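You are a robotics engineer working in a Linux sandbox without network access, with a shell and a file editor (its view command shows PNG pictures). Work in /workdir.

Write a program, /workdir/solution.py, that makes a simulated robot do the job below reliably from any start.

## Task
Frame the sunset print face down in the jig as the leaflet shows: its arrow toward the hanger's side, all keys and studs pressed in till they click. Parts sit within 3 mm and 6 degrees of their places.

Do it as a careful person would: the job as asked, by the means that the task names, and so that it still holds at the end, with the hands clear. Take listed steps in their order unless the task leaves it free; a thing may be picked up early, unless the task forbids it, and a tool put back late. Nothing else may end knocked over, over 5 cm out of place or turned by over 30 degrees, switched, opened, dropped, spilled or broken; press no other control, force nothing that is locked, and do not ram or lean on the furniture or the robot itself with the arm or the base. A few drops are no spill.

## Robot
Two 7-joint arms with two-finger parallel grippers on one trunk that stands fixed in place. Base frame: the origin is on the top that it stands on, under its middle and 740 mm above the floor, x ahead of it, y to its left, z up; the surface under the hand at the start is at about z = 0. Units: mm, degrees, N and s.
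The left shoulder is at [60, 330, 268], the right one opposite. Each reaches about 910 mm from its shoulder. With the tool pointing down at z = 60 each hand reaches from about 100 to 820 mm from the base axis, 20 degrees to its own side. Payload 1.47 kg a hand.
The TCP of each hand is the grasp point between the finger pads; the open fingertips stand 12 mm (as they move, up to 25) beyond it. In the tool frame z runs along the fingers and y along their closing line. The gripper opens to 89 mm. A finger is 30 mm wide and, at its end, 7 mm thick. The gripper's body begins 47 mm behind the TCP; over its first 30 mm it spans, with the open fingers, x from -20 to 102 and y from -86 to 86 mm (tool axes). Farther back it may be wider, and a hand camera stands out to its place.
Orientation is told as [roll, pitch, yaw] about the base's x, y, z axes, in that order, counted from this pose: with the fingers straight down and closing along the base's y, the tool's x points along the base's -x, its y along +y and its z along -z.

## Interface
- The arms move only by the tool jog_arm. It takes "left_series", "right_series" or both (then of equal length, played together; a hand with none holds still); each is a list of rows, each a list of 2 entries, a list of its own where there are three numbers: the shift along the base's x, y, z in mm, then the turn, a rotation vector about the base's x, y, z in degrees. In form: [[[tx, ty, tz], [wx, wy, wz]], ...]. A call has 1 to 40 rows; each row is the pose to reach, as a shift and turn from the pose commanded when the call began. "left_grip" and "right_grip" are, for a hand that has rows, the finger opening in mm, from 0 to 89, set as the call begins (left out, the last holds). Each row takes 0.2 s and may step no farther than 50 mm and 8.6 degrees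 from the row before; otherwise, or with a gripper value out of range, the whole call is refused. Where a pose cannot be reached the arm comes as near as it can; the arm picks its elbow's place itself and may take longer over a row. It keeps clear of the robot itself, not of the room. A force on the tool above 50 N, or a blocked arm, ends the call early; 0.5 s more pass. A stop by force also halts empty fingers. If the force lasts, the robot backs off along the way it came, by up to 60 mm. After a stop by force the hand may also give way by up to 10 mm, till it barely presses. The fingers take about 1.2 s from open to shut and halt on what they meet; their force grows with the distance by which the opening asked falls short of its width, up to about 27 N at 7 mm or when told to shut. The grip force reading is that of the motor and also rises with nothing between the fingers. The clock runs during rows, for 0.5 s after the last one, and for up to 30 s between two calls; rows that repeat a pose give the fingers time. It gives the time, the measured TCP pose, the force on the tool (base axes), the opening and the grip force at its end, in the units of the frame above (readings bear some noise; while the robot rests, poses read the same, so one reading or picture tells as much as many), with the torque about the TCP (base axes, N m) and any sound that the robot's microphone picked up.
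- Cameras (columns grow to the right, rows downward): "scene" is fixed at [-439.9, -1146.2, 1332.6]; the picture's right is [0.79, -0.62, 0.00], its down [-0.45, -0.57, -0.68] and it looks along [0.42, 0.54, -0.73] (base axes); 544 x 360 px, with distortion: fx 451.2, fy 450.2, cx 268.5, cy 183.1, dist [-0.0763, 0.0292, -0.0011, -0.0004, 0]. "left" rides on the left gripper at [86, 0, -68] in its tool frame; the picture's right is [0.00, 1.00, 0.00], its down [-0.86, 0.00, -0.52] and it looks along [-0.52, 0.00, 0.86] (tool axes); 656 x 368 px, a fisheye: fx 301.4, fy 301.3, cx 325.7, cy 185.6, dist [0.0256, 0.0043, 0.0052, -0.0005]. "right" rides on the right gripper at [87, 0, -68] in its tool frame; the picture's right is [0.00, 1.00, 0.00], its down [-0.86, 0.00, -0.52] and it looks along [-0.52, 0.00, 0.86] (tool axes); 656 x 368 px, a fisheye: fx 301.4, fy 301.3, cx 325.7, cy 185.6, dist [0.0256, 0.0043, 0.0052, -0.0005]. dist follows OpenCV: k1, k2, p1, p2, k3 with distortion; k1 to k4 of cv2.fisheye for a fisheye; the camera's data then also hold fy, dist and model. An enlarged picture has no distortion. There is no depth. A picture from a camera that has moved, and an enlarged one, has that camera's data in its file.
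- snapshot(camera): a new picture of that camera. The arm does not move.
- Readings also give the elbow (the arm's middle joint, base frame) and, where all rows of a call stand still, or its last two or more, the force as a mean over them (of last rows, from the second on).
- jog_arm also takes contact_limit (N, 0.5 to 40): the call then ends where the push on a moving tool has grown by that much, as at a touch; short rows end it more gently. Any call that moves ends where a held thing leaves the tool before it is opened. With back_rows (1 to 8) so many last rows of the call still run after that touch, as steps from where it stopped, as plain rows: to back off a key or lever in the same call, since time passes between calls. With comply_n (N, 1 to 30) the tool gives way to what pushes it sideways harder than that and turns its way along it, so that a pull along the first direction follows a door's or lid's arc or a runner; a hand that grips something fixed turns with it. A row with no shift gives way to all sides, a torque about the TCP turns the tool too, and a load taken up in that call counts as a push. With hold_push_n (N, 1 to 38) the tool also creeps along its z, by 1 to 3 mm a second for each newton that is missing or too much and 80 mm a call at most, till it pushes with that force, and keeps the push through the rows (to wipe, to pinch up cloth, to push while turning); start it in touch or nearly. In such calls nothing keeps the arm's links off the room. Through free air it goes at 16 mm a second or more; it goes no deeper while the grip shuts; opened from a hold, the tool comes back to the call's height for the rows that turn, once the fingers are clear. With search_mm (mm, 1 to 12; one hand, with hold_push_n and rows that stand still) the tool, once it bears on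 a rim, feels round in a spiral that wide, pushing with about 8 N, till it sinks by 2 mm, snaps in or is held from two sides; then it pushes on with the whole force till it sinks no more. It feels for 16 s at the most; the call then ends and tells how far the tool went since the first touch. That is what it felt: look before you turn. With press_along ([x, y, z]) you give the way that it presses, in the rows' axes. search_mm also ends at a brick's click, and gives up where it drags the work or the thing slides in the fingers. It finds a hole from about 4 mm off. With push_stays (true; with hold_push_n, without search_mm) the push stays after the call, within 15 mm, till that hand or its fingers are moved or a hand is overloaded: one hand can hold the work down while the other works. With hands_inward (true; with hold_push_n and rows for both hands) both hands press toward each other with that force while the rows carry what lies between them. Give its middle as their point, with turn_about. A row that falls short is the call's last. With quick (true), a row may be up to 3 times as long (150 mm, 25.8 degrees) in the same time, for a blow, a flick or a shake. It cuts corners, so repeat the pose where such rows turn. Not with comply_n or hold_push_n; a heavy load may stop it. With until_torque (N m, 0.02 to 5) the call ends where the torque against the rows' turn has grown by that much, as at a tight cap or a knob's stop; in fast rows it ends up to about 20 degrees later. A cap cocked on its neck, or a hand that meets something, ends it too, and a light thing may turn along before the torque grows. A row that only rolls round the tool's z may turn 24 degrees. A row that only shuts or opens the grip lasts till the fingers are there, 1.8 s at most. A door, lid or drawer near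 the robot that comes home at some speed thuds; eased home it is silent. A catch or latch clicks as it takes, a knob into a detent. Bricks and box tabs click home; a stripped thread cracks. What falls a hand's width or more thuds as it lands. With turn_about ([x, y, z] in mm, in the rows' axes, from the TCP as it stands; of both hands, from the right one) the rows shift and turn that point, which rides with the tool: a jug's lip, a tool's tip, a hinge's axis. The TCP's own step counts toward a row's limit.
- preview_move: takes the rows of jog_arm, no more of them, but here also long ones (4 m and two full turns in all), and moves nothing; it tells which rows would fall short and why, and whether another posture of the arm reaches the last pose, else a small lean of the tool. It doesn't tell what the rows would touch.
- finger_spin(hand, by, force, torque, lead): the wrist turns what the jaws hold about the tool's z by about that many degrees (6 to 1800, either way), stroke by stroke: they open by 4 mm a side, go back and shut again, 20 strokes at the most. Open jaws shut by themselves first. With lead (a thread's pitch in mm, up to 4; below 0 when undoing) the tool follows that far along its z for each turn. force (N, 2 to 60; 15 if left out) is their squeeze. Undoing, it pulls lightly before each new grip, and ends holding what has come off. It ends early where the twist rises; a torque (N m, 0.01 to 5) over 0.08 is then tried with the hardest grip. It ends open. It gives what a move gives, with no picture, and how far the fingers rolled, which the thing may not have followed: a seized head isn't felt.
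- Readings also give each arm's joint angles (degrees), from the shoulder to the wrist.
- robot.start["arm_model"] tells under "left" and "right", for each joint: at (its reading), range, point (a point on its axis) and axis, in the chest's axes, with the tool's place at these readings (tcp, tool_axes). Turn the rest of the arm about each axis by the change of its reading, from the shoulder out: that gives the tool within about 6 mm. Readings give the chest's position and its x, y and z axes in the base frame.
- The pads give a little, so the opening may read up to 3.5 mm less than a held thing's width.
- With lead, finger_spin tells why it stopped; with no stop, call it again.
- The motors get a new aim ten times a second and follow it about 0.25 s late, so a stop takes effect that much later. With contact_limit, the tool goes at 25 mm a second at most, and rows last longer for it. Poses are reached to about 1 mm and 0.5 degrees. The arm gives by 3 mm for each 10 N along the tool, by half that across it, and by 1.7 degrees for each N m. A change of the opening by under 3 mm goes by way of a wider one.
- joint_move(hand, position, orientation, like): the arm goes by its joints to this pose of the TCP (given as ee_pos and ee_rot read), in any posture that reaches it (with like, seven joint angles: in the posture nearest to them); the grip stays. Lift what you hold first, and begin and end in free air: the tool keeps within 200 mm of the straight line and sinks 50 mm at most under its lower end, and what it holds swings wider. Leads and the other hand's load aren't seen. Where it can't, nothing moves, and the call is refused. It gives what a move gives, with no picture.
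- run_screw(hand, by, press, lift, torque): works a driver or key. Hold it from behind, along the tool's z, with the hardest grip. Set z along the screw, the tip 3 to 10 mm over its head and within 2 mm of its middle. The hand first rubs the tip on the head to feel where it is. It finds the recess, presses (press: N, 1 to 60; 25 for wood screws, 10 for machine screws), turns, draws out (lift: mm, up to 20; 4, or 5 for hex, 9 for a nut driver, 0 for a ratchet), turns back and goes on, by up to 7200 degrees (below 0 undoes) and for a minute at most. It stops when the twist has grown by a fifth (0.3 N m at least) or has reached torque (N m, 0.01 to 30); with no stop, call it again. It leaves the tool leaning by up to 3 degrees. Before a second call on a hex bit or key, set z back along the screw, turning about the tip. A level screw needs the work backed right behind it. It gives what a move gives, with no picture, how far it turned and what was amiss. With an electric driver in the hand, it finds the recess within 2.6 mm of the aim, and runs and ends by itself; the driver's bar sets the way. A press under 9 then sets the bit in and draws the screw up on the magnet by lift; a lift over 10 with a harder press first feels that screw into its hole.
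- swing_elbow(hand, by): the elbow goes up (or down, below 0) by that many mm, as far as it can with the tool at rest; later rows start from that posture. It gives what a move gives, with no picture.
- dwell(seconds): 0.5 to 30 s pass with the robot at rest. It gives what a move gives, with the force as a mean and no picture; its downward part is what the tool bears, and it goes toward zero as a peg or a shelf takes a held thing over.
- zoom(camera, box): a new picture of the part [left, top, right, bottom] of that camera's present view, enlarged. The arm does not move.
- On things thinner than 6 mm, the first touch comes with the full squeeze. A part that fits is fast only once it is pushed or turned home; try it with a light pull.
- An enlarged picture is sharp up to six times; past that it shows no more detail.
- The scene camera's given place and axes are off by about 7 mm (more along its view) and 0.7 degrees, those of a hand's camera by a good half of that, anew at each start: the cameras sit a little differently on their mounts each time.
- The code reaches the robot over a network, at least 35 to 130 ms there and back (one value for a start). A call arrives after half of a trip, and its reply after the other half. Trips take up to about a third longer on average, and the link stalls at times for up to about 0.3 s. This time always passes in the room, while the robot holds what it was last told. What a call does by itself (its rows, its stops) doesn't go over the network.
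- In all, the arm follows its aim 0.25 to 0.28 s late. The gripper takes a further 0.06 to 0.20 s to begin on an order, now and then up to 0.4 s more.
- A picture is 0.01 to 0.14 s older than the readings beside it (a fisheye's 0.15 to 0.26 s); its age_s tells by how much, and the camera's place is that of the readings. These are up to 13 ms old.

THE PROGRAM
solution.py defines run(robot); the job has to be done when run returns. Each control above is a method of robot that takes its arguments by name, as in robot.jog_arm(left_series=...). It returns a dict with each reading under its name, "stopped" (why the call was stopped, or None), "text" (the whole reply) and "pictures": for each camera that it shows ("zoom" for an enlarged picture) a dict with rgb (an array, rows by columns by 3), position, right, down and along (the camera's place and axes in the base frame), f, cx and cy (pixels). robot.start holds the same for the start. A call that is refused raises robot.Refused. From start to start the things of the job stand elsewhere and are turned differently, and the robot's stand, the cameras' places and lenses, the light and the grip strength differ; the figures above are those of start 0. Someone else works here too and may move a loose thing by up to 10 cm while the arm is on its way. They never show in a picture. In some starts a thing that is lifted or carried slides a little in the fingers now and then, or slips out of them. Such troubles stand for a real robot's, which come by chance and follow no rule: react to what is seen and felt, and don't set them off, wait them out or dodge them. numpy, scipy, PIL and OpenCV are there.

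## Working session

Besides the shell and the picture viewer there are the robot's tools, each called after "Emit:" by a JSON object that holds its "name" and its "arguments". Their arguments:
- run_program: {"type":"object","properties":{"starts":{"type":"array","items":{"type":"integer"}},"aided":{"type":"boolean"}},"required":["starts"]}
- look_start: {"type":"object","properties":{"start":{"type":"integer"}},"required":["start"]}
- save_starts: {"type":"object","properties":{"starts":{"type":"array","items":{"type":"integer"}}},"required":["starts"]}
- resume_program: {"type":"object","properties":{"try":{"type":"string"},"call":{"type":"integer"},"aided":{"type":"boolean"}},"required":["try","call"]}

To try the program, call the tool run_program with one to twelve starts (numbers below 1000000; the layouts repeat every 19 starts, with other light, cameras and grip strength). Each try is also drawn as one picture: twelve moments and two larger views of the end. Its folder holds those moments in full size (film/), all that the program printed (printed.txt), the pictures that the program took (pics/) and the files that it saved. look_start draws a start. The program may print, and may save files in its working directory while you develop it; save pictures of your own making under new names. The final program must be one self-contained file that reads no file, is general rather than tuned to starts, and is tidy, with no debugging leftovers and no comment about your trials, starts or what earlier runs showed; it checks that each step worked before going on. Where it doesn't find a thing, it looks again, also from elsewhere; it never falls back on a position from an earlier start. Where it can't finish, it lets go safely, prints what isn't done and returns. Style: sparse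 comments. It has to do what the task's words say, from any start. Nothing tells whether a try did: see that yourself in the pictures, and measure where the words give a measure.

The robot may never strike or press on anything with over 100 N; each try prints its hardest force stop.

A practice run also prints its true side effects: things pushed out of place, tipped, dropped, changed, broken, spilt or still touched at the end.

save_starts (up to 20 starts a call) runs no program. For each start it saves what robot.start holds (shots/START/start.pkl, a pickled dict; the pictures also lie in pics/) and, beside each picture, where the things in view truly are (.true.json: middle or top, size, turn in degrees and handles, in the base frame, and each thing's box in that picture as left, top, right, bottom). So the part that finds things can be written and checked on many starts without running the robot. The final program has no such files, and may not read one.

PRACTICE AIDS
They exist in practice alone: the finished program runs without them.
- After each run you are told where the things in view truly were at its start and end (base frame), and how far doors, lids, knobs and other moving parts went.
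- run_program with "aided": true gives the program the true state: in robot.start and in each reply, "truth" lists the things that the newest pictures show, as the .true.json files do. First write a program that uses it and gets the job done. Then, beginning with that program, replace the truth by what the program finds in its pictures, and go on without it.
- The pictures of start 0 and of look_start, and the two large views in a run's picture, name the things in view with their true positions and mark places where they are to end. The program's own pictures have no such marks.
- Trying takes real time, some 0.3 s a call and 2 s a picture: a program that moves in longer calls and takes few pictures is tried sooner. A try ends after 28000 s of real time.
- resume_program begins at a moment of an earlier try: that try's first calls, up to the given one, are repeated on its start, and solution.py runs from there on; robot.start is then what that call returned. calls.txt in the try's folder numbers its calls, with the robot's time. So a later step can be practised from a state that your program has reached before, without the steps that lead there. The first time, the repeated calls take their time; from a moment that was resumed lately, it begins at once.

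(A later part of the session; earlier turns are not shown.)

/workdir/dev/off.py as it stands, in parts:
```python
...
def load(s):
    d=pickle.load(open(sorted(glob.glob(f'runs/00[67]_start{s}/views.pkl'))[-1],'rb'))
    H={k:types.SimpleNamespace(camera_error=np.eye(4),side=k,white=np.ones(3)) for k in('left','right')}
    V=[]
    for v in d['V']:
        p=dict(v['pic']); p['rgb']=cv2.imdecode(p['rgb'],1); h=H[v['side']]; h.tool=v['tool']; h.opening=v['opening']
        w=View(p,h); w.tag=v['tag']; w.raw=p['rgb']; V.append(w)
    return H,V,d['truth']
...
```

```bash
cd /workdir && cat src/c_vision.py src/d_find.py
```

```text
# ---------------------------------------------------------------- fitting shapes to pictures

# Tests on log(R/G) and log(G/B), both counted from the mat's.
COLOURS = {
    "mat": lambda r, y: (abs(r) < 0.04) & (abs(y) < 0.05),
    "white": lambda r, y: (abs(r - 0.08) < 0.045) & (abs(y - 0.02) < 0.05),
    "cream": lambda r, y: (abs(r - 0.11) < 0.045) & (abs(y - 0.13) < 0.055),
    "walnut": lambda r, y: (r > 0.16) & (r < 0.55) & (r - y > 0.03),
    "board": lambda r, y: (abs(r - 0.32) < 0.07) & (abs(r - y - 0.07) < 0.05),
    "brass": lambda r, y: (y - r > 0.19) & (y > 0.3) & (r > 0.04) & (r < 0.6),
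    "red": lambda r, y: (r > 0.5) & (r - y > 0.36),
}


class View:
    """An enlarged picture of a hand's camera."""

    def __init__(self, picture, hand):
        self.rgb = cv2.GaussianBlur(np.float32(picture["rgb"]), (0, 0), 0.8)
        self.f, self.centre = picture["f"], np.array([picture["cx"], picture["cy"]])
        self.told = camera_pose(picture)
        self.hand, self.tool, self.opening = hand, hand.tool, hand.opening
        self.tint = -np.diff(np.log(cv2.GaussianBlur(self.rgb, (0, 0), 1.0) + 4), axis=2)

    @property
    def camera(self):
        return self.told @ self.hand.camera_error

    def pixels(self, points, camera=None):
        q = apply(inv(self.camera if camera is None else camera), points)
        return q[..., :2] / np.maximum(q[..., 2:], 1.0) * self.f + self.centre

    def on_level(self, pixels, z):
        flat = (np.asarray(pixels, float) - self.centre) / self.f
        C = self.camera
        rays = flat @ C[:3, :2].T + C[:3, 2]
        return C[:3, 3] + rays * (z - C[2, 3]) / np.minimum(rays[..., 2:], -1e-3)

    def mask(self, colour):
        red, yellow = np.moveaxis(self.tint - self.hand.grey, 2, 0)
        return np.float32(COLOURS[colour](red, yellow))

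    def scale(self, point):
        """Pixels per mm at a point."""
        return self.f / max(apply(inv(self.camera), point)[2], 1.0)

    def shows(self, points, others=(), border=4):
        uv = self.pixels(points)
        seen = ((uv > border) & (uv < np.array(self.rgb.shape[1::-1]) - border - 1)).all(1)
        for shape, T in [*others, *fingers(self.tool, self.opening)]:
            back = inv(T)
            seen &= ~shape.hides(apply(back, points), apply(back, self.camera[:3, 3]), 0.3 if shape is FINGER else -0.3)
        return seen


def camera_pose(picture):
    T = np.eye(4)
    T[:3] = np.column_stack([picture[k] for k in ("right", "down", "along", "position")])
    return T


def sample(image, uv):
    uv = np.float32(uv)
    return cv2.remap(image, uv[..., 0], uv[..., 1], cv2.INTER_LINEAR, borderMode=cv2.BORDER_REPLICATE)


def find_edges(view, shape, T, reach, others=()):
    """Looks across each seen edge of the shape, up to reach mm, for the picture's edge."""
    points, ways = shape.outline(apply(inv(T), view.camera[:3, 3]))
    seen = view.shows(apply(T, points), others)
    points, ways = points[seen], ways[seen]
    if not len(points):
        return points, np.zeros((0, 2)), np.zeros(0), np.zeros(0)
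    uv = view.pixels(apply(T, points))
    way = unit(view.pixels(apply(T, points + 0.1 * ways)) - uv)
    normal = way[:, ::-1] * (1, -1)
    scale = view.scale(T[:3, 3])
    span = max(2.5, reach * scale)
    steps = np.arange(-int(span) - 2, int(span) + 3, 0.5)
    line = uv[:, None] + normal[:, None] * steps[:, None]
    profile = np.mean([sample(view.rgb, line + way[:, None] * s * max(1.0, 0.3 * scale)) for s in range(-2, 3)], axis=0)
    profile = np.sqrt(profile + 8)
    profile = 2.5 * profile - 1.5 * profile.mean(2, keepdims=True)
    slope = norm(np.gradient(profile, axis=1), axis=2) * 2
    peak = (slope[:, 1:-1] >= slope[:, :-2]) & (slope[:, 1:-1] > slope[:, 2:])
    score = peak * slope[:, 1:-1] * np.exp(-(steps[1:-1] / span) ** 2)
    rows, best = np.arange(len(uv)), score.argmax(1) + 1
    a, b, c = (slope[rows, best + k] for k in (-1, 0, 1))
    offset = steps[best] + 0.25 * np.clip((a - c) / np.minimum(a - 2 * b + c, -1e-6), -1, 1)
    weight = np.clip((b - 0.03) / 0.15, 0, 1) * (score.max(1) > 0)
    return points, normal, (uv * normal).sum(1) + offset, weight


def solve(misses, weights, tolerance, prior, x):
    """Robust Gauss-Newton on misses(x), counted in tolerances, beside the plain residuals prior(x)."""
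    def slopes(f, value):
        return np.column_stack([(f(x + 1e-3 * e) - value) * 1e3 for e in np.eye(len(x))])

    r, p = misses(x), prior(x)
    J, P = slopes(misses, r), slopes(prior, p)
    step = np.zeros(len(x))
    for _ in range(5):
        w = 0.3 * weights / tolerance ** 2 / (1 + ((r + J @ step) / tolerance) ** 2) ** 2
        step = -np.linalg.solve(J.T @ (J * w[:, None]) + P.T @ P, J.T @ (w * r) + P.T @ p)
    return x + step


LYING = (20, 20, 0.7, 0.1, 0.1, 20)
FREE = (10, 10, 10, 20, 20, 20)


def fit(shape, guess, views, slack=LYING, reach=3.0, others=(), axes=np.eye(3)):
    """Fits a shape's edges to the views. slack: how far it may shift and turn from the guess, about axes.

    Gives the pose and the share of its seen edges that the pictures bear out."""
    x = np.zeros(6)
    share = 0.0
    scales = [v.scale(guess[:3, 3]) for v in views]

    def moved(x):
        return nudged(guess, np.r_[axes @ x[:3], axes @ x[3:]])

    def misses(x):
        T = moved(x)
        return np.concatenate([(v.pixels(apply(T, p)) * n).sum(1) - d for v, (p, n, d, _) in zip(views, found)])

    for span in np.geomspace(reach, 0.4, 6 if reach > 1 else 3):
        found = [find_edges(v, shape, moved(x), span, others) for v in views]
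        weights = np.concatenate([e[3] for e in found])
        if len(weights) < 10:
            return guess, 0.0
        scale = np.concatenate([np.full(len(e[3]), s) for e, s in zip(found, scales)])
        x = solve(misses, weights, np.maximum(1.2, 0.7 * span * scale), lambda x: x / slack, x)
        share = np.mean(weights * (np.abs(misses(x)) < np.maximum(1.0, 0.3 * scale)))
    return moved(x), share


def calibrate(hand, jig, views):
    """Finds how the camera sits on the hand, and the jig's pose, from several views of the jig."""
    slack = np.array([4, 4, 4, 0.5, 0.5, 0.5, 20, 20, 1, 0.05, 0.05, 10])
    x = np.r_[between(np.eye(4), hand.camera_error), np.zeros(6)]
    seen = [fit(JIG, jig, [v], (10, 10, 6, 0.7, 0.7, 5), reach=7)[0] for v in views]

    def misses(x):
        error, T = nudged(np.eye(4), x[:6]), nudged(jig, x[6:])
        return np.concatenate([(v.pixels(apply(T, p), v.told @ error) * n).sum(1) - d
                               for v, (p, n, d, _) in zip(views, found)])

    for tolerance in (30, 8, 3, 1.5, 1.0):
        found = [find_edges(v, JIG, T, 0.8) for v, T in zip(views, seen)]
        x = solve(misses, np.concatenate([e[3] for e in found]), tolerance, lambda x: x / slack, x)
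        if tolerance <= 3:
            hand.camera_error = nudged(np.eye(4), x[:6])
            seen = [nudged(jig, x[6:])] * len(views)
    return seen[0], np.mean(np.abs(misses(x)) < 1.0)


# ---------------------------------------------------------------- finding things

def patch(colour, z, *outlines):
    """Points on a shape that have a colour."""
    points = []
    for outline in map(np.float32, outlines):
        low, high = outline.min(0), outline.max(0)
        step = max(2.0, np.sqrt(np.prod(high - low) / 1500))
        points += [(x, y, z) for x in np.arange(low[0], high[0], step) for y in np.arange(low[1], high[1], step)
                   if cv2.pointPolygonTest(outline, (float(x), float(y)), True) > 1]
    return colour, np.array(points, float)


def mirrored(*outlines):
    return [np.array(o) * (x, y) for o in outlines for x in (1, -1) for y in (1, -1)]


PATCHES = {
    MAT: [patch("mat", MAT_TOP, rectangle(-175, 175, -350, 350))],
    JIG: [patch("red", 7, *mirrored(rectangle(105.5, 117.5, 27.5, 67.5), rectangle(77.5, 105.5, 55.5, 67.5)))],
    LONG_RAIL: [patch("walnut", 9, [(-105, -13), (105, -13), (79, 13), (-79, 13)])],
    SHORT_RAIL: [patch("walnut", 9, [(-55, -13), (55, -13), (29, 13), (-29, 13)])],
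    MOUNT: [patch("cream", 0, *mirrored(rectangle(0, 78, 17, 28), rectangle(67, 78, 0, 17)))],
    PRINT: [patch("white", 0, rectangle(-78, -46, -28, 28), rectangle(60, 78, -28, 28),
                  rectangle(-20, 60, 12, 28), rectangle(-20, 60, -28, -12)), patch("red", 0, ARROW)],
    BACKING: [patch("board", 0, rectangle(-78, 78, -28, 9), rectangle(-78, -25, 9, 28), rectangle(25, 78, 9, 28)),
              patch("brass", 2, rectangle(-22, 22, 12, 21))],
    PANE: [],
}
CHART = np.dstack(np.meshgrid(np.arange(-40, 700, 2.0), np.arange(-580, 700, 2.0), indexing="ij"))


def learn_grey(hand, views):
    """Takes the bluest large surface ahead of the robot, the mat, as this camera's grey."""
    points = prism(CHART[110:270:3, 120:460:3].reshape(-1, 2), MAT_TOP)
    tints = np.vstack([sample(v.tint, v.pixels(points)[None])[0][v.shows(points)] for v in views])
    warmth = tints.sum(1)
    hand.grey = np.median(tints[warmth < np.percentile(warmth, 8) + 0.05], axis=0)


def chart(views, image_of, z):
    """The views' images as seen from above on the level z, and where they are known."""
    points = np.dstack([CHART, np.full(CHART.shape[:2], z)])
    total, count = np.zeros((2, *CHART.shape[:2]), np.float32)
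    for view in views:
        seen = view.shows(points[::3, ::3].reshape(-1, 3)).reshape(points[::3, ::3].shape[:2])
        seen = cv2.resize(np.float32(seen), total.shape[::-1]) > 0.99
        total += seen * sample(image_of(view), view.pixels(points))
        count += seen
    return total / np.maximum(count, 1), count > 0


def stamp(points, yaw, half):
    image = np.zeros((2 * half + 1,) * 2, np.float32)
    cells = np.round(apply(pose(yaw=yaw), points)[:, :2] / 2).astype(int) + half
    image[cells[:, 0], cells[:, 1]] = 1
    return image


def best_spots(scores, yaws, count):
    top, which = np.max(scores, axis=0), np.argmax(scores, axis=0)
    spots = []
    for _ in range(count):
        i, j = np.unravel_index(top.argmax(), top.shape)
        if top[i, j] > 0.15:
            spots.append((CHART[i, j], yaws[which[i, j]]))
        cv2.circle(top, (int(j), int(i)), 10, -1, -1)
    return spots


def colour_spots(shape, views, z, count):
    """Places and headings at which the colours look most like the shape."""
    charts = [chart(views, lambda v, c=colour: v.mask(c), z)[0] for colour, _ in PATCHES[shape]]
    half, yaws = int(shape.radius / 2) + 8, np.arange(0, 360, 4.0)
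    fill = np.ones((9, 9) if shape is MAT else (2, 2))
    scores = []
    for yaw in yaws:
        score = 0
        for colours, (_, points) in zip(charts, PATCHES[shape]):
            inside = cv2.morphologyEx(stamp(points, yaw, half), cv2.MORPH_CLOSE, fill)
            ring = cv2.dilate(inside, np.ones((13, 13))) - cv2.dilate(inside, np.ones((7, 7)))
            kernel = (inside / inside.sum() - 0.6 * ring / ring.sum()) / len(charts)
            score = score + cv2.filter2D(colours, -1, kernel, borderType=cv2.BORDER_CONSTANT)
        scores.append(score)
    return best_spots(scores, yaws, count)


def coloured(shape, T, views, others=()):
    """The share of the shape's seen surface that has its colour."""
    shares = [1.0]
    for colour, points in PATCHES[shape]:
        points = apply(T, points[::3])
        hits = np.concatenate([sample(v.mask(colour), v.pixels(points)[None])[0][v.shows(points, others)] for v in views])
        shares.append(hits.mean() if len(hits) > 5 else 0.0)
    return min(shares)


def silhouette(view, things, corner, size, zoom=1.0):
    image = np.zeros(size, np.uint8)
    for shape, T in things:
        for solid in shape.solids:
            uv = np.clip((view.pixels(apply(T, solid.corners)) - corner) * zoom, -3000, 3000)
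            cv2.fillConvexPoly(image, cv2.convexHull(np.int32(uv * 16)), 1, shift=4)
    return image > 0


class Glint:
    """The brass that one view shows round a point."""

    def __init__(self, view, point, others=()):
        self.view = view
        self.zoom = 2.5 / view.scale(point)
        self.corner = view.pixels(point) - 60 / self.zoom
        uv = np.dstack(np.meshgrid(np.arange(120), np.arange(120))) / self.zoom + self.corner
        hidden = self.drawn([*fingers(view.tool, view.opening), *others])
        self.open = ~hidden & ((uv > 0) & (uv < np.array(view.rgb.shape[1::-1]) - 1)).all(2)
        brass = cv2.morphologyEx(np.uint8(sample(view.mask("brass"), uv) > 0.5), cv2.MORPH_OPEN, np.ones((2, 2)))
        blobs = cv2.findContours(brass, cv2.RETR_EXTERNAL, cv2.CHAIN_APPROX_SIMPLE)[0]
        blobs = [b for b in blobs if cv2.pointPolygonTest(b, (60, 60), True) > -20]
        self.brass = (cv2.drawContours(brass * 0, blobs, -1, 1, -1) > 0) & self.open

    def drawn(self, things):
        return silhouette(self.view, things, self.corner, (120, 120), self.zoom)

    def overlap(self, shape, T):
        drawn = self.drawn([(shape, T)]) & self.open
        return (drawn & self.brass).sum() / max((drawn | self.brass).sum(), 1)

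    def offset(self, shape, T):
        """Pixels from the shape's silhouette to the brass."""
        drawn = self.drawn([(shape, T)]) & self.open
        if not drawn.any() or not self.brass.any():
            return np.zeros(2)
        return (np.argwhere(self.brass).mean(0) - np.argwhere(drawn).mean(0))[::-1] / self.zoom

    def centred(self, shape, T):
        uv = self.view.pixels(T[:3, 3]) + self.offset(shape, T)
        return shifted(T, self.view.on_level(uv, T[2, 3]) - T[:3, 3])


def brass_spots(view):
    """Pixels in the middle of brass blobs of about a key's or stud's size."""
    brass = cv2.morphologyEx(np.uint8(view.mask("brass")), cv2.MORPH_OPEN, np.ones((3, 3)))
    spots = []
    for blob in cv2.findContours(brass, cv2.RETR_EXTERNAL, cv2.CHAIN_APPROX_NONE)[0]:
        inside = np.float32(np.argwhere(cv2.drawContours(brass * 0, [blob], -1, 1, -1))[:, ::-1])
        area = len(inside) / view.scale(view.on_level(inside.mean(0), 15)) ** 2
        if blob.min() < 2 or (blob.max((0, 1)) > np.array(brass.shape[::-1]) - 3).any():
            continue
        if 120 < area < 680:
            spots.append(inside.mean(0))
        elif 680 <= area < 1300:
            side = (inside - inside.mean(0)) @ np.linalg.eigh(np.cov(inside.T))[1][:, 1] > 0
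            spots += [inside[side].mean(0), inside[~side].mean(0)]
    return spots


RESTING = ([(KEY, pose(yaw=a, pitch=p, roll=r)) for a in range(0, 180, 15) for p, r in ((0, 0), (0, 90), (90, 0))]
           + [(STUD, pose()), (STUD, pose(pitch=180))] + [(STUD, pose(yaw=a, pitch=90)) for a in range(0, 360, 20)])
LEANING = ([(KEY, pose(yaw=a, pitch=p, roll=r)) for a in range(0, 180, 20) for p in (-40, -20, 0, 20, 40)
            for r in range(-80, 100, 20)]
           + [(STUD, pose(yaw=a, pitch=p)) for a in range(0, 360, 24) for p in (25, 50, 70, 115, 145)])


def resting_on(shape, T, z):
    return raised(T, z - apply(T, shape.corners)[:, 2].min())


def fit_brass(shape, guess, glints, slack, others=(), reach=1.5):
    """Fits a key or stud; the score counts both its edges and its silhouette."""
    T, share = fit(shape, guess, [g.view for g in glints], slack, reach, others)
    overlap = np.mean([g.overlap(shape, T) for g in glints])
    return 0.5 * share + 0.5 * np.clip((overlap - 0.65) / 0.28, -1, 1), shape, T


def identify_brass(view, uv, views, ground, others=()):
    """Score, shape and pose of the key or stud at a pixel. ground gives the height of what lies under a point."""
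    floor = ground(view.on_level(uv, 15))
    floor = ground(view.on_level(uv, floor + 9))
    point = view.on_level(uv, floor + 9)
    floors = {ground(point + (x, y, 0)) for x in (-14, 0, 14) for y in (-14, 0, 14)}
    views = [view] + [v for v in views if v is not view and v.shows(point + block(-9, 9, -9, 9, 0, 5), others).all()]
    glints = [Glint(v, point) for v in views[:3]]

    def best(guesses, count, slack):
        guesses = [(shape, glints[0].centred(shape, T)) for shape, T in guesses]
        guesses.sort(key=lambda g: -sum(glint.overlap(*g) for glint in glints))
        return max((fit_brass(*g, glints, slack, others) for g in guesses[:count]), key=lambda f: f[0])

    found = best([(s, resting_on(s, shifted(T, point), z)) for s, T in RESTING for z in floors], 5, LYING)
    if found[0] < (0.85 if len(floors) > 1 else 0.6):
        leaning = best([(s, resting_on(s, shifted(T, point), min(floors))) for s, T in LEANING], 8, (5, 5, 2, 15, 15, 15))
        if leaning[0] > found[0] + 0.08:
            return leaning
    return found
```

```bash
cd /workdir && cat dev/gather.py dev/off.py; cat /tmp/t.py
```

```text
import pickle
class H:
    def __init__(s,robot,side):
        s.robot=robot; s.side=side; s.sign=1 if side=='left' else -1
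        s.sh=np.array([60,330*s.sign,0.]); s.read(robot.start); s.cmd=s.T.copy()
        s.lens=robot.start['pictures'][side]; s.mount=inv(s.T)@camT(s.lens)
    def read(s,r):
        a=r[s.side+'_ee_rot']; s.T=pose(r[s.side+'_ee_pos'],a[2],a[1],a[0])@DOWN; s.q=r[s.side+'_joint angles']; s.opening=r[s.side+'_opening']; s.r=r
    def play(s,poses,grip=None,**kw):
        while poses:
            rows=[]
            for T in poses[:40]:
                d=between(s.cmd,T)
                if norm(d[3:])>150: break
                rows.append([d[:3].tolist(),d[3:].tolist()])
            a={s.side+'_series':rows}
            if grip is not None: a[s.side+'_grip']=grip
            r=s.robot.jog_arm(**a,**kw); s.read(r); s.cmd=poses[len(rows)-1]; poses=poses[len(rows):]
            e=between(s.T,s.cmd)
            LOG.append((s.side,np.round(s.cmd[:3,3]).tolist(),np.round(e,1).tolist(),s.q,r['stopped'],r['text'].split('chest axes')[1][60:]))
            if r['stopped'] or norm(e[:3])>7: s.cmd=s.T.copy(); return
    def go(s,B,grip=None):
        A=s.cmd; a,b=tool_angles(A),tool_angles(B)
        ra=wrap(a[0]-heading(A[:3,3]-s.sh)-180); j=s.q[6]*s.sign; ra=j+wrap(ra-j)
        rb=wrap(b[0]-heading(B[:3,3]-s.sh)-180)
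        a[0]=ra+heading(A[:3,3]-s.sh)+180; b[0]=rb+heading(B[:3,3]-s.sh)+180
        n=int(max(norm(B[:3,3]-A[:3,3])/45,norm(b-a)/7.5))+1
        P=[pose(A[:3,3]+(B[:3,3]-A[:3,3])*t,*(a+(b-a)*t))@DOWN for t in np.arange(1,n+1)/n]
        s.play(P+[B]*3,grip)
    def zoom(s,box,tag):
        p=s.robot.zoom(camera=s.side,box=[int(v) for v in box])['pictures']['zoom']
        p=dict(p); p['rgb']=cv2.imencode('.png',p['rgb'])[1]
        V.append(dict(pic=p,side=s.side,tool=s.T.copy(),opening=s.opening,tag=tag,q=s.q))
    def at(s,P,rad,tag):
        c=apply(inv(s.T@s.mount),P); r=np.hypot(*c[:2]); th=np.arctan2(r,c[2]); L=s.lens
        u,v=c[:2]/max(r,1e-6)*th*(1+L['dist'][0]*th*th)*L['f']+[L['cx'],L['cy']]
        h=min(184,max(28,np.arctan(rad/norm(c))*L['f'])); u=np.clip(u,h,656-h); v=np.clip(v,h,368-h)
        s.zoom([u-h,v-h,u+h,v+h],tag)
    def view(s,P,dist,yaw,pitch=0,off=22):
        T=pose((0,0,0),yaw,pitch)@DOWN
        q=s.mount[:3,3]+dist*np.array([-np.sin(np.radians(off)),0,np.cos(np.radians(off))])
        return shifted(T,np.array(P)-apply(T,q))
def camT(p):
    T=np.eye(4); T[:3,0]=p['right']; T[:3,1]=p['down']; T[:3,2]=p['along']; T[:3,3]=p['position']; return T
V=[];LOG=[]
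def run(robot):
    L,R=H(robot,'left'),H(robot,'right')
    tr=robot.start['truth']
    park=lambda h:h.go(pose((230,580*h.sign,280),180+30*h.sign)@DOWN)
    for h in (L,R):
        h.go(pose((420,330*h.sign,340),180)@DOWN)
    park(L)
    for h in (R,L):
        for x,z,pitch in ((430,360,7),(290,340,0)):
            h.go(pose((x,200*h.sign,z),180,pitch)@DOWN)
            h.zoom([110,0,346,236],'survey'); h.zoom([306,0,542,236],'survey')
        J=np.array([t for t in tr if t['name']=='framing jig'][0]['centre'])
        az=heading(J-h.sh)
        for k,(rel,pitch) in enumerate(((-85,0),(0,15),(85,0))):
            h.go(h.view(J,300,az+180+rel,pitch)); h.at(J,140,'jig')
        names=('butterfly key','press stud','short mitred rail') if h is R else ('narrow pane','window mount','sunset print','frame backing','long mitred rail')
        for n in names:
            c=min([t for t in tr if t['name']==n],key=lambda t:np.hypot(t['centre'][0]-350,t['centre'][1]-100*h.sign))['centre']
            small=n in('butterfly key','press stud')
            for yaw in ((120,240) if h is R else (150 if c[0]<440 else 100,)):
                h.go(h.view(c,190 if small else 230,yaw,0,30)); h.at(c,30 if small else 75 if 'short' in n else 100,n)
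        park(h)
    pickle.dump(dict(V=V,LOG=LOG,truth=tr,mount={h.side:h.mount for h in (L,R)}),open('views.pkl','wb'))
import sys,glob,pickle,types,os
os.chdir('/workdir')
for _f in sorted(glob.glob('src/*.py')): exec(compile(open(_f).read(),_f,'exec'))
np.set_printoptions(precision=2,suppress=True,linewidth=170)
def load(s):
    d=pickle.load(open(sorted(glob.glob(f'runs/00[67]_start{s}/views.pkl'))[-1],'rb'))
    H={k:types.SimpleNamespace(camera_error=np.eye(4),side=k,white=np.ones(3)) for k in('left','right')}
    V=[]
    for v in d['V']:
        p=dict(v['pic']); p['rgb']=cv2.imdecode(p['rgb'],1); h=H[v['side']]; h.tool=v['tool']; h.opening=v['opening']
        w=View(p,h); w.tag=v['tag']; w.raw=p['rgb']; V.append(w)
    return H,V,d['truth']
def calib(H,V,tr,verbose=False):
    t=[t for t in tr if t['name']=='framing jig'][0]; out={}
    for k,h in H.items():
        J,q=calibrate(h,pose((*t['centre'][:2],21),t['yaw']),[v for v in V if v.hand is h and v.tag in('jig','survey') and v.shows(apply(pose((*t['centre'][:2],22),t['yaw']),prism(rectangle(-110,110,-60,60),7))).sum()>=2])
        out[k]=J
        if verbose: print(k[0],between(np.eye(4),h.camera_error),between(pose((*t['centre'][:2],21),t['yaw']),J),round(q,2))
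    return out
def draw(v,things,im=None,others=(),col=(0,255,0)):
    im=np.uint8(v.rgb).copy() if im is None else im
    for shape,T in things:
        p,_=shape.outline(apply(inv(T),v.camera[:3,3])); p=apply(T,p)
        if len(p):
            for u in v.pixels(p[v.shows(p,others)]): cv2.circle(im,tuple(int(c) for c in np.round(u*16)),16,col,-1,cv2.LINE_AA,4)
    return im
def mont(ims,cols,sc=1,out='/tmp/a.png'):
    ims=[cv2.resize(i,None,fx=sc,fy=sc,interpolation=cv2.INTER_AREA) for i in ims]
    h=max(i.shape[0] for i in ims); w=max(i.shape[1] for i in ims)
    W=np.zeros((h*((len(ims)+cols-1)//cols),w*cols,3),np.uint8)
    for k,i in enumerate(ims): W[h*(k//cols):h*(k//cols)+i.shape[0],w*(k%cols):w*(k%cols)+i.shape[1]]=i if i.ndim==3 else i[...,None]
    cv2.imwrite(out,W[...,::-1])
def ortho(v,T,x0,x1,y0,y1,z,res):
    X,Y=np.meshgrid(np.arange(x0,x1,1/res),np.arange(y1,y0,-1/res))
    return np.uint8(sample(v.rgb,v.pixels(apply(T,np.dstack([X,Y,X*0+z])))))
def yawof(T): return heading(T[:3,0])
STARTS=[0,2,3,4,5,6,8,9,11,12,17]
def full(s):
    H,V,tr=load(s); J=calib(H,V,tr); sv=[v for v in V if v.tag=='survey']
    for h in H.values(): learn_grey(h,[v for v in sv if v.hand is h])
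    return H,V,tr,J,sv
exec(open('/workdir/dev/off.py').read())
import time
NM={JIG:'framing jig',LONG_RAIL:'long mitred rail',SHORT_RAIL:'short mitred rail',MOUNT:'window mount',PRINT:'sunset print',BACKING:'frame backing',KEY:'butterfly key',STUD:'press stud'}
for s in map(int,sys.argv[1:]):
    H,V,tr,J,sv=full(s); t0=time.time()
    (xy,yaw),=colour_spots(MAT,sv,9,1); M,q=fit(MAT,pose((*xy,0),wrap(2*yaw)/2),sv,reach=14); 
    K,q2=fit(RACK,M@pose((-115,-230,23)),sv,(20,20,5,.1,.1,2),reach=14)
    print('==',s,'mat',xy,yaw,M[:3,3],round(yawof(M),1),round(q,2),'rack',(inv(M)@K)[:3,3],round(q2,2),round(time.time()-t0,1))
    def ground(p):
        q=apply(inv(M),p); return 9. if abs(q[0])<175 and abs(q[1])<350 else 0.
    got=[]; t0=time.time()
    for v in sv:
        for uv in brass_spots(v):
            p=v.on_level(uv,15)
            if any(norm(v.on_level(uv,T[2,3])-T[:3,3])<12 for _,_,T in got) or not v.shows(p[None],[(LEAFLET,M)])[0] or abs(p[1])>560: continue
            f=identify_brass(v,uv,sv,ground); got.append(f); T=f[2]
            t=min(tr,key=lambda t:norm(np.array(t['centre'][:2])-T[:2,3])); d=norm(np.array(t['centre'][:2])-T[:2,3])
            ok=d<2 and t['name']==NM[f[1]] and abs(t['tilt']-tilt(T))<4
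            print(f'{f[1].name} {f[0]:.2f}', 'ok' if ok else f"{T[:3,3].round()} T{tilt(T):.0f} "+(f"vs {t['name']} {d:.0f} T{t['tilt']}" if d<25 else 'unlisted'),end='; ')
    print(round(time.time()-t0,1))
```

```bash
cd /workdir && ls shots/16 shots/16/pics && python -c "
import json,glob
d=json.load(open(glob.glob('shots/16/pics/*scene.true.json')[0]))
for t in (d if isinstance(d,list) else d.get('things',d)): print(t)
"; cat dev/mont.py; cat dev/lib0.py | head -60
```

```text
shots/16:
pics
start.pkl

shots/16/pics:
000_left.json
000_left.png
000_left.true.json
000_right.json
000_right.png
000_right.true.json
000_scene.json
000_scene.png
000_scene.true.json
{'name': 'framing jig', 'centre': [412.0, 115.0, 19.0], 'size': [250.0, 150.0, 19.0], 'yaw': -90.0, 'tilt': 0, 'foot_top_z': [9.0, 28.0], 'box': [169, 114, 282, 216]}
{'name': 'long mitred rail', 'centre': [272.0, 115.0, 18.0], 'size': [210.0, 31.0, 18.0], 'yaw': -90.0, 'tilt': 0, 'foot_top_z': [9.0, 27.0], 'box': [229, 182, 297, 236]}
{'name': 'short mitred rail', 'centre': [442.0, -74.0, 18.0], 'size': [110.0, 31.0, 18.0], 'yaw': 0.0, 'tilt': 0, 'foot_top_z': [9.0, 27.0], 'box': [267, 93, 295, 125]}
{'name': 'long mitred rail', 'centre': [207.0, 115.0, 18.0], 'size': [210.0, 31.0, 18.0], 'yaw': -90.0, 'tilt': 0, 'foot_top_z': [9.0, 27.0], 'box': [245, 203, 313, 258]}
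{'name': 'short mitred rail', 'centre': [361.0, -202.0, 18.0], 'size': [110.0, 31.0, 18.0], 'yaw': 56.0, 'tilt': 0, 'foot_top_z': [9.0, 27.0], 'box': [313, 99, 355, 114]}
{'name': 'narrow pane', 'centre': [303.0, 365.0, 18.0], 'size': [156.0, 56.0, 2.0], 'yaw': -90.0, 'tilt': 0, 'foot_top_z': [17.0, 19.0], 'box': [136, 229, 203, 288]}
{'name': 'window mount', 'centre': [479.0, 365.0, 18.0], 'size': [156.0, 56.0, 3.0], 'yaw': -90.0, 'tilt': 0, 'foot_top_z': [17.0, 20.0], 'box': [98, 175, 161, 229]}
{'name': 'sunset print', 'centre': [215.0, 365.0, 19.0], 'size': [156.0, 56.0, 3.0], 'yaw': -90.0, 'tilt': 0, 'foot_top_z': [17.0, 20.0], 'box': [157, 258, 224, 318]}
{'name': 'frame backing', 'centre': [391.0, 365.0, 20.0], 'size': [156.0, 56.0, 6.0], 'yaw': -90.0, 'tilt': 0, 'foot_top_z': [17.0, 23.0], 'box': [117, 202, 182, 258]}
{'name': 'butterfly key', 'centre': [178.0, -44.0, 16.0], 'size': [25.0, 25.0, 13.0], 'yaw': -118.0, 'tilt': 0, 'foot_top_z': [9.0, 22.0], 'box': [329, 192, 338, 202]}
{'name': 'butterfly key', 'centre': [277.0, -141.0, 16.0], 'size': [25.0, 25.0, 13.0], 'yaw': -81.0, 'tilt': 0, 'foot_top_z': [9.0, 22.0], 'box': [334, 140, 340, 149]}
{'name': 'butterfly key', 'centre': [159.0, 19.0, 7.0], 'size': [25.0, 25.0, 13.0], 'yaw': -72.0, 'tilt': 0, 'foot_top_z': [0.0, 13.0], 'box': [314, 214, 321, 224]}
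{'name': 'butterfly key', 'centre': [278.0, -63.0, 16.0], 'size': [25.0, 25.0, 13.0], 'yaw': 108.0, 'tilt': 0, 'foot_top_z': [9.0, 22.0], 'box': [310, 157, 317, 167]}
{'name': 'press stud', 'centre': [277.0, -23.0, 19.0], 'size': [22.0, 22.0, 20.0], 'yaw': 5.0, 'tilt': 0, 'foot_top_z': [9.0, 30.0], 'box': [297, 166, 306, 175]}
{'name': 'press stud', 'centre': [504.0, -210.0, 19.0], 'size': [22.0, 22.0, 20.0], 'yaw': -75.0, 'tilt': 0, 'foot_top_z': [9.0, 30.0], 'box': [299, 61, 307, 70]}
{'name': 'press stud', 'centre': [228.0, -291.0, 10.0], 'size': [22.0, 22.0, 20.0], 'yaw': 113.0, 'tilt': 0, 'foot_top_z': [0.0, 21.0], 'box': [388, 121, 398, 130]}
import sys
from PIL import Image
# usage: mont.py out cols [rot] [scale] files...
out=sys.argv[1]; cols=int(sys.argv[2]); rot=int(sys.argv[3]); sc=float(sys.argv[4]); fs=sys.argv[5:]
ims=[Image.open(f).convert('RGB').rotate(rot,expand=True) for f in fs]
ims=[i.resize((int(i.width*sc),int(i.height*sc)),Image.LANCZOS) for i in ims]
w=max(i.width for i in ims); h=max(i.height for i in ims)
W=Image.new('RGB',(w*cols,h*((len(ims)+cols-1)//cols)))
for k,i in enumerate(ims): W.paste(i,(w*(k%cols),h*(k//cols)))
W.save(out)
import numpy as np, cv2, pickle
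from scipy.spatial.transform import Rotation as Rot
R0=np.diag([-1.,1,-1])
def rpy(r): return Rot.from_euler('xyz',r,degrees=True)
class Arm:
    def __init__(s,robot,side):
        s.r=robot; s.side=side; s.last=robot.start
        s.p=np.array(robot.start[side+'_ee_pos'],float); s.R=rpy(robot.start[side+'_ee_rot'])
    def go(s,p=None,rot=None,grip=None,step=45,astep=8,hold=0,**kw):
        p=s.p if p is None else np.array(p,float)
        R=s.R if rot is None else (rot if isinstance(rot,Rot) else rpy(rot))
        d=p-s.p; w=(R*s.R.inv()).as_rotvec(degrees=True)
        n=int(max(1,np.ceil(np.linalg.norm(d)/step),np.ceil(np.linalg.norm(w)/astep)))
        rows=[[list(d*(i+1)/n),list(w*(i+1)/n)] for i in range(n)]
        rows+=[rows[-1]]*hold
        a={s.side+'_series':rows}
        if grip is not None: a[s.side+'_grip']=grip
        r=s.r.jog_arm(**a,**kw); s.last=r
        s.p=p; s.R=R
        if r['stopped']:
            s.p=np.array(r[s.side+'_ee_pos'],float); s.R=rpy(r[s.side+'_ee_rot'])
        print(s.side,'go',np.round(p,1),'->',r[s.side+'_ee_pos'],r[s.side+'_ee_rot'],'F',r[s.side+'_force'],'open',r[s.side+'_opening'],'t',r['t'],(r['stopped'] or '')[:60])
        return r
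CAM=np.array([86.,0,-68]); ALONG=np.array([-0.5166,0,0.8562])
def proj(pic,P):
    P=np.atleast_2d(P).astype(float)-pic['position']
    x,y,z=P@pic['right'],P@pic['down'],P@pic['along']
    if pic.get('model')=='fisheye':
        r=np.hypot(x,y); th=np.arctan2(r,z); k=pic['dist']
        td=th*(1+k[0]*th**2+k[1]*th**4+k[2]*th**6+k[3]*th**8)
        s=td/np.maximum(r,1e-9); u,v=x*s,y*s
    elif pic.get('model')=='radial':
        u,v=x/z,y/z; k=pic['dist']; r2=u*u+v*v; g=1+k[0]*r2+k[1]*r2*r2
        u,v=u*g+2*k[2]*u*v+k[3]*(r2+2*u*u),v*g+k[2]*(r2+2*v*v)+2*k[3]*u*v
    else: u,v=x/z,y/z
    return np.stack([u*pic['f']+pic['cx'],v*pic.get('fy',pic['f'])+pic['cy']],1)
def campic(A):
    s=A.r.start; p0=s['pictures'][A.side]; Ra=rpy(s[A.side+'_ee_rot']); pa=np.array(s[A.side+'_ee_pos'])
    D=A.R*Ra.inv(); q=dict(p0)
    q['position']=A.p+D.apply(p0['position']-pa)
    for k in ('right','down','along'): q[k]=D.apply(p0[k])
    return q
def zoomat(A,P,half):
    u,v=proj(campic(A),P)[0]
    u=min(max(u,half),656-half); v=min(max(v,half),368-half)
    return A.r.zoom(camera=A.side,box=[int(u-half),int(v-half),int(u+half),int(v+half)])['pictures']['zoom']
def scenezoom(robot,P,half):
    u,v=proj(robot.start['pictures']['scene'],P)[0]
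    return robot.zoom(camera='scene',box=[int(u-half),int(v-half),int(u+half),int(v+half)])['pictures']['zoom']
def lookat(A,P,dist,rot,half=55,off=0):
    R=rpy(rot); M=R.as_matrix()@R0
    a=Rot.from_rotvec([0,off,0],degrees=True).apply(ALONG)
    c=np.array(P)-M@a*dist
    A.go(c-M@CAM,R,hold=3)
    return zoomat(A,P,half)
```

View /workdir/shots/16/pics/000_scene.png

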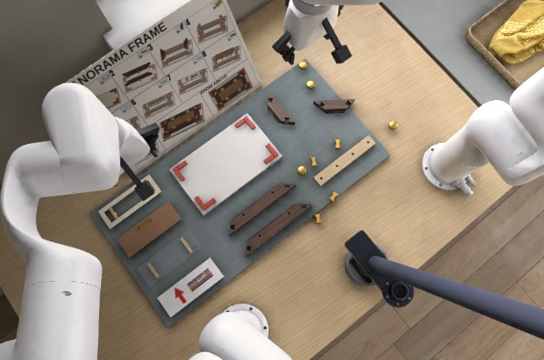

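```bash
cd /workdir && python -c "
import pickle,numpy as np
d=pickle.load(open('shots/9/start.pkl','rb'))
print(d.keys()); 
for j in d['arm_model']['right']['joints'] if 'joints' in d['arm_model']['right'] else d['arm_model']['right']: print(j)
print(d['text'][:1500])
import json,glob
for s in range(19):
    t=json.load(open(f'shots/{s}/pics/000_scene.true.json'))
    t=t if isinstance(t,list) else t['things']
    print(s,[(x['name'][:5],x['centre'][:2],x['yaw']) for x in t if x['name'] in('framing jig','sunset print','long mitred rail')])
"; ls runs/005_start1 runs/005_start1/pics runs/004_start1/pics | head -70
```

```text
dict_keys(['stopped', 'text', 't', 'left_ee_pos', 'left_ee_rot', 'left_force', 'left_moment', 'left_opening', 'left_grasp_force', 'left_joint angles', 'left_elbow', 'right_ee_pos', 'right_ee_rot', 'right_force', 'right_moment', 'right_opening', 'right_grasp_force', 'right_joint angles', 'right_elbow', 'chest position', 'chest axes', 'head pan, tilt', 'pictures', 'arm_model'])
at
range
point
axis
slides
tcp
tool_axes
t: 0.0
left_ee_pos: [366.9, 136.8, 321.4]
left_ee_rot: [0.0, 0.0, 0.0]
left_force: [0.4, 0.4, 0.8]
left_moment: [0.01, -0.01, 0.0]
left_opening: 89.0
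left_grasp_force: 0.0
left_joint angles: [61.3, -25.1, -23.4, 123.6, -9.8, 79.8, -138.3]
left_elbow: [40.6, 412.7, 556.8]
right_ee_pos: [548.4, -305.8, 255.3]
right_ee_rot: [0.0, -0.1, -0.1]
right_force: [-0.5, -0.3, 0.3]
right_moment: [0.0, -0.02, 0.02]
right_opening: 88.7
right_grasp_force: 0.0
right_joint angles: [106.1, -34.2, -86.4, 107.2, -35.0, 77.8, -151.1]
right_elbow: [155.8, -471.9, 512.9]
chest position: [-0.0, 0.1, 268.1]
chest axes: [[1.0, 0.0, 0.0], [0.0, 1.0, 0.0], [0.0, 0.0, 1.0]]
head pan, tilt: [-2.5, 64.0]
0 [('frami', [412.0, -85.0], -90.0), ('long ', [272.0, -85.0], -90.0), ('long ', [207.0, -85.0], -90.0), ('sunse', [215.0, 165.0], -90.0)]
1 [('frami', [412.0, 15.0], -90.0), ('long ', [119.0, -70.0], 106.0), ('long ', [207.0, 15.0], -90.0), ('sunse', [215.0, 265.0], -90.0)]
2 [('frami', [372.0, 70.0], -4.0), ('long ', [85.0, 149.0], 99.0), ('long ', [207.0, 15.0], -90.0), ('sunse', [215.0, 265.0], -90.0)]
3 [('frami', [412.0, 115.0], -90.0), ('long ', [272.0, 115.0], -90.0), ('long ', [207.0, 115.0], -90.0), ('sunse', [215.0, 365.0], -90.0)]
4 [('frami', [412.0, 15.0], -90.0), ('long ', [284.0, 32.0], -96.0), ('long ', [207.0, 15.0], -90.0), ('sunse', [215.0, 265.0], -90.0)]
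5 [('frami', [412.0, 215.0], -90.0), ('long ', [272.0, 215.0], -90.0), ('long ', [275.0, -176.0], 73.0), ('sunse', [215.0, 465.0], -90.0)]
6 [('frami', [412.0, 115.0], -90.0), ('long ', [163.0, -223.0], 92.0), ('long ', [178.0, 146.0], -90.0), ('sunse', [215.0, 365.0], -90.0)]
7 [('frami', [412.0, 115.0], -90.0), ('long ', [272.0, 115.0], -90.0), ('long ', [207.0, 115.0], -90.0), ('sunse', [215.0, 365.0], -90.0)]
8 [('frami', [412.0, 115.0], -90.0), ('long ', [272.0, 115.0], -90.0), ('long ', [154.0, 20.0], -87.0), ('sunse', [215.0, 365.0], -90.0)]
9 [('frami', [362.0, 65.0], -90.0), ('long ', [222.0, 65.0], -90.0), ('long ', [157.0, 65.0], -90.0), ('sunse', [165.0, 315.0], -90.0)]
10 [('frami', [412.0, 65.0], -90.0), ('long ', [269.0, 66.0], -98.0), ('long ', [207.0, 65.0], -90.0), ('sunse', [215.0, 315.0], -90.0)]
11 [('frami', [412.0, 115.0], -90.0), ('long ', [270.0, -121.0], 86.0), ('long ', [207.0, 115.0], -90.0), ('sunse', [215.0, 365.0], -90.0)]
12 [('frami', [412.0, 15.0], -90.0), ('long ', [195.0, 84.0], 166.0), ('long ', [179.0, -302.0], 106.0), ('sunse', [215.0, 265.0], -90.0)]
13 [('frami', [412.0, 65.0], -90.0), ('long ', [115.0, 162.0], -98.0), ('long ', [207.0, 65.0], -90.0), ('sunse', [215.0, 315.0], -90.0)]
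14 [('frami', [412.0, 115.0], -90.0), ('long ', [272.0, 115.0], -90.0), ('long ', [185.0, -2.0], 92.0), ('sunse', [215.0, 365.0], -90.0)]
15 [('frami', [412.0, 115.0], -90.0), ('long ', [71.0, -156.0], 38.0), ('long ', [207.0, 115.0], -90.0), ('sunse', [215.0, 365.0], -90.0)]
16 [('frami', [412.0, 115.0], -90.0), ('long ', [272.0, 115.0], -90.0), ('long ', [207.0, 115.0], -90.0), ('sunse', [215.0, 365.0], -90.0)]
17 [('frami', [427.0, 227.0], 85.0), ('long ', [272.0, 215.0], -90.0), ('long ', [207.0, 215.0], -90.0), ('sunse', [215.0, 465.0], -90.0)]
18 [('frami', [412.0, 65.0], -90.0), ('long ', [177.0, 21.0], -180.0), ('long ', [115.0, -141.0], 140.0), ('sunse', [215.0, 315.0], -90.0)]
runs/004_start1/pics:
000_left.json
000_left.png
000_right.json
000_right.png
000_scene.json
000_scene.png
054_zoom.json
054_zoom.png
055_zoom.json
055_zoom.png

runs/005_start1:
calls.txt
film
film.png
pics
printed.txt
solution.py

runs/005_start1/pics:
000_left.json
000_left.png
000_right.json
000_right.png
000_scene.json
000_scene.png
004_zoom.json
004_zoom.png
005_zoom.json
005_zoom.png
006_zoom.json
006_zoom.png
008_zoom.json
008_zoom.png
009_zoom.json
009_zoom.png
012_zoom.json
012_zoom.png
014_right.json
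014_right.png
015_zoom.json
015_zoom.png
016_zoom.json
016_zoom.png
017_zoom.json
017_zoom.png
```

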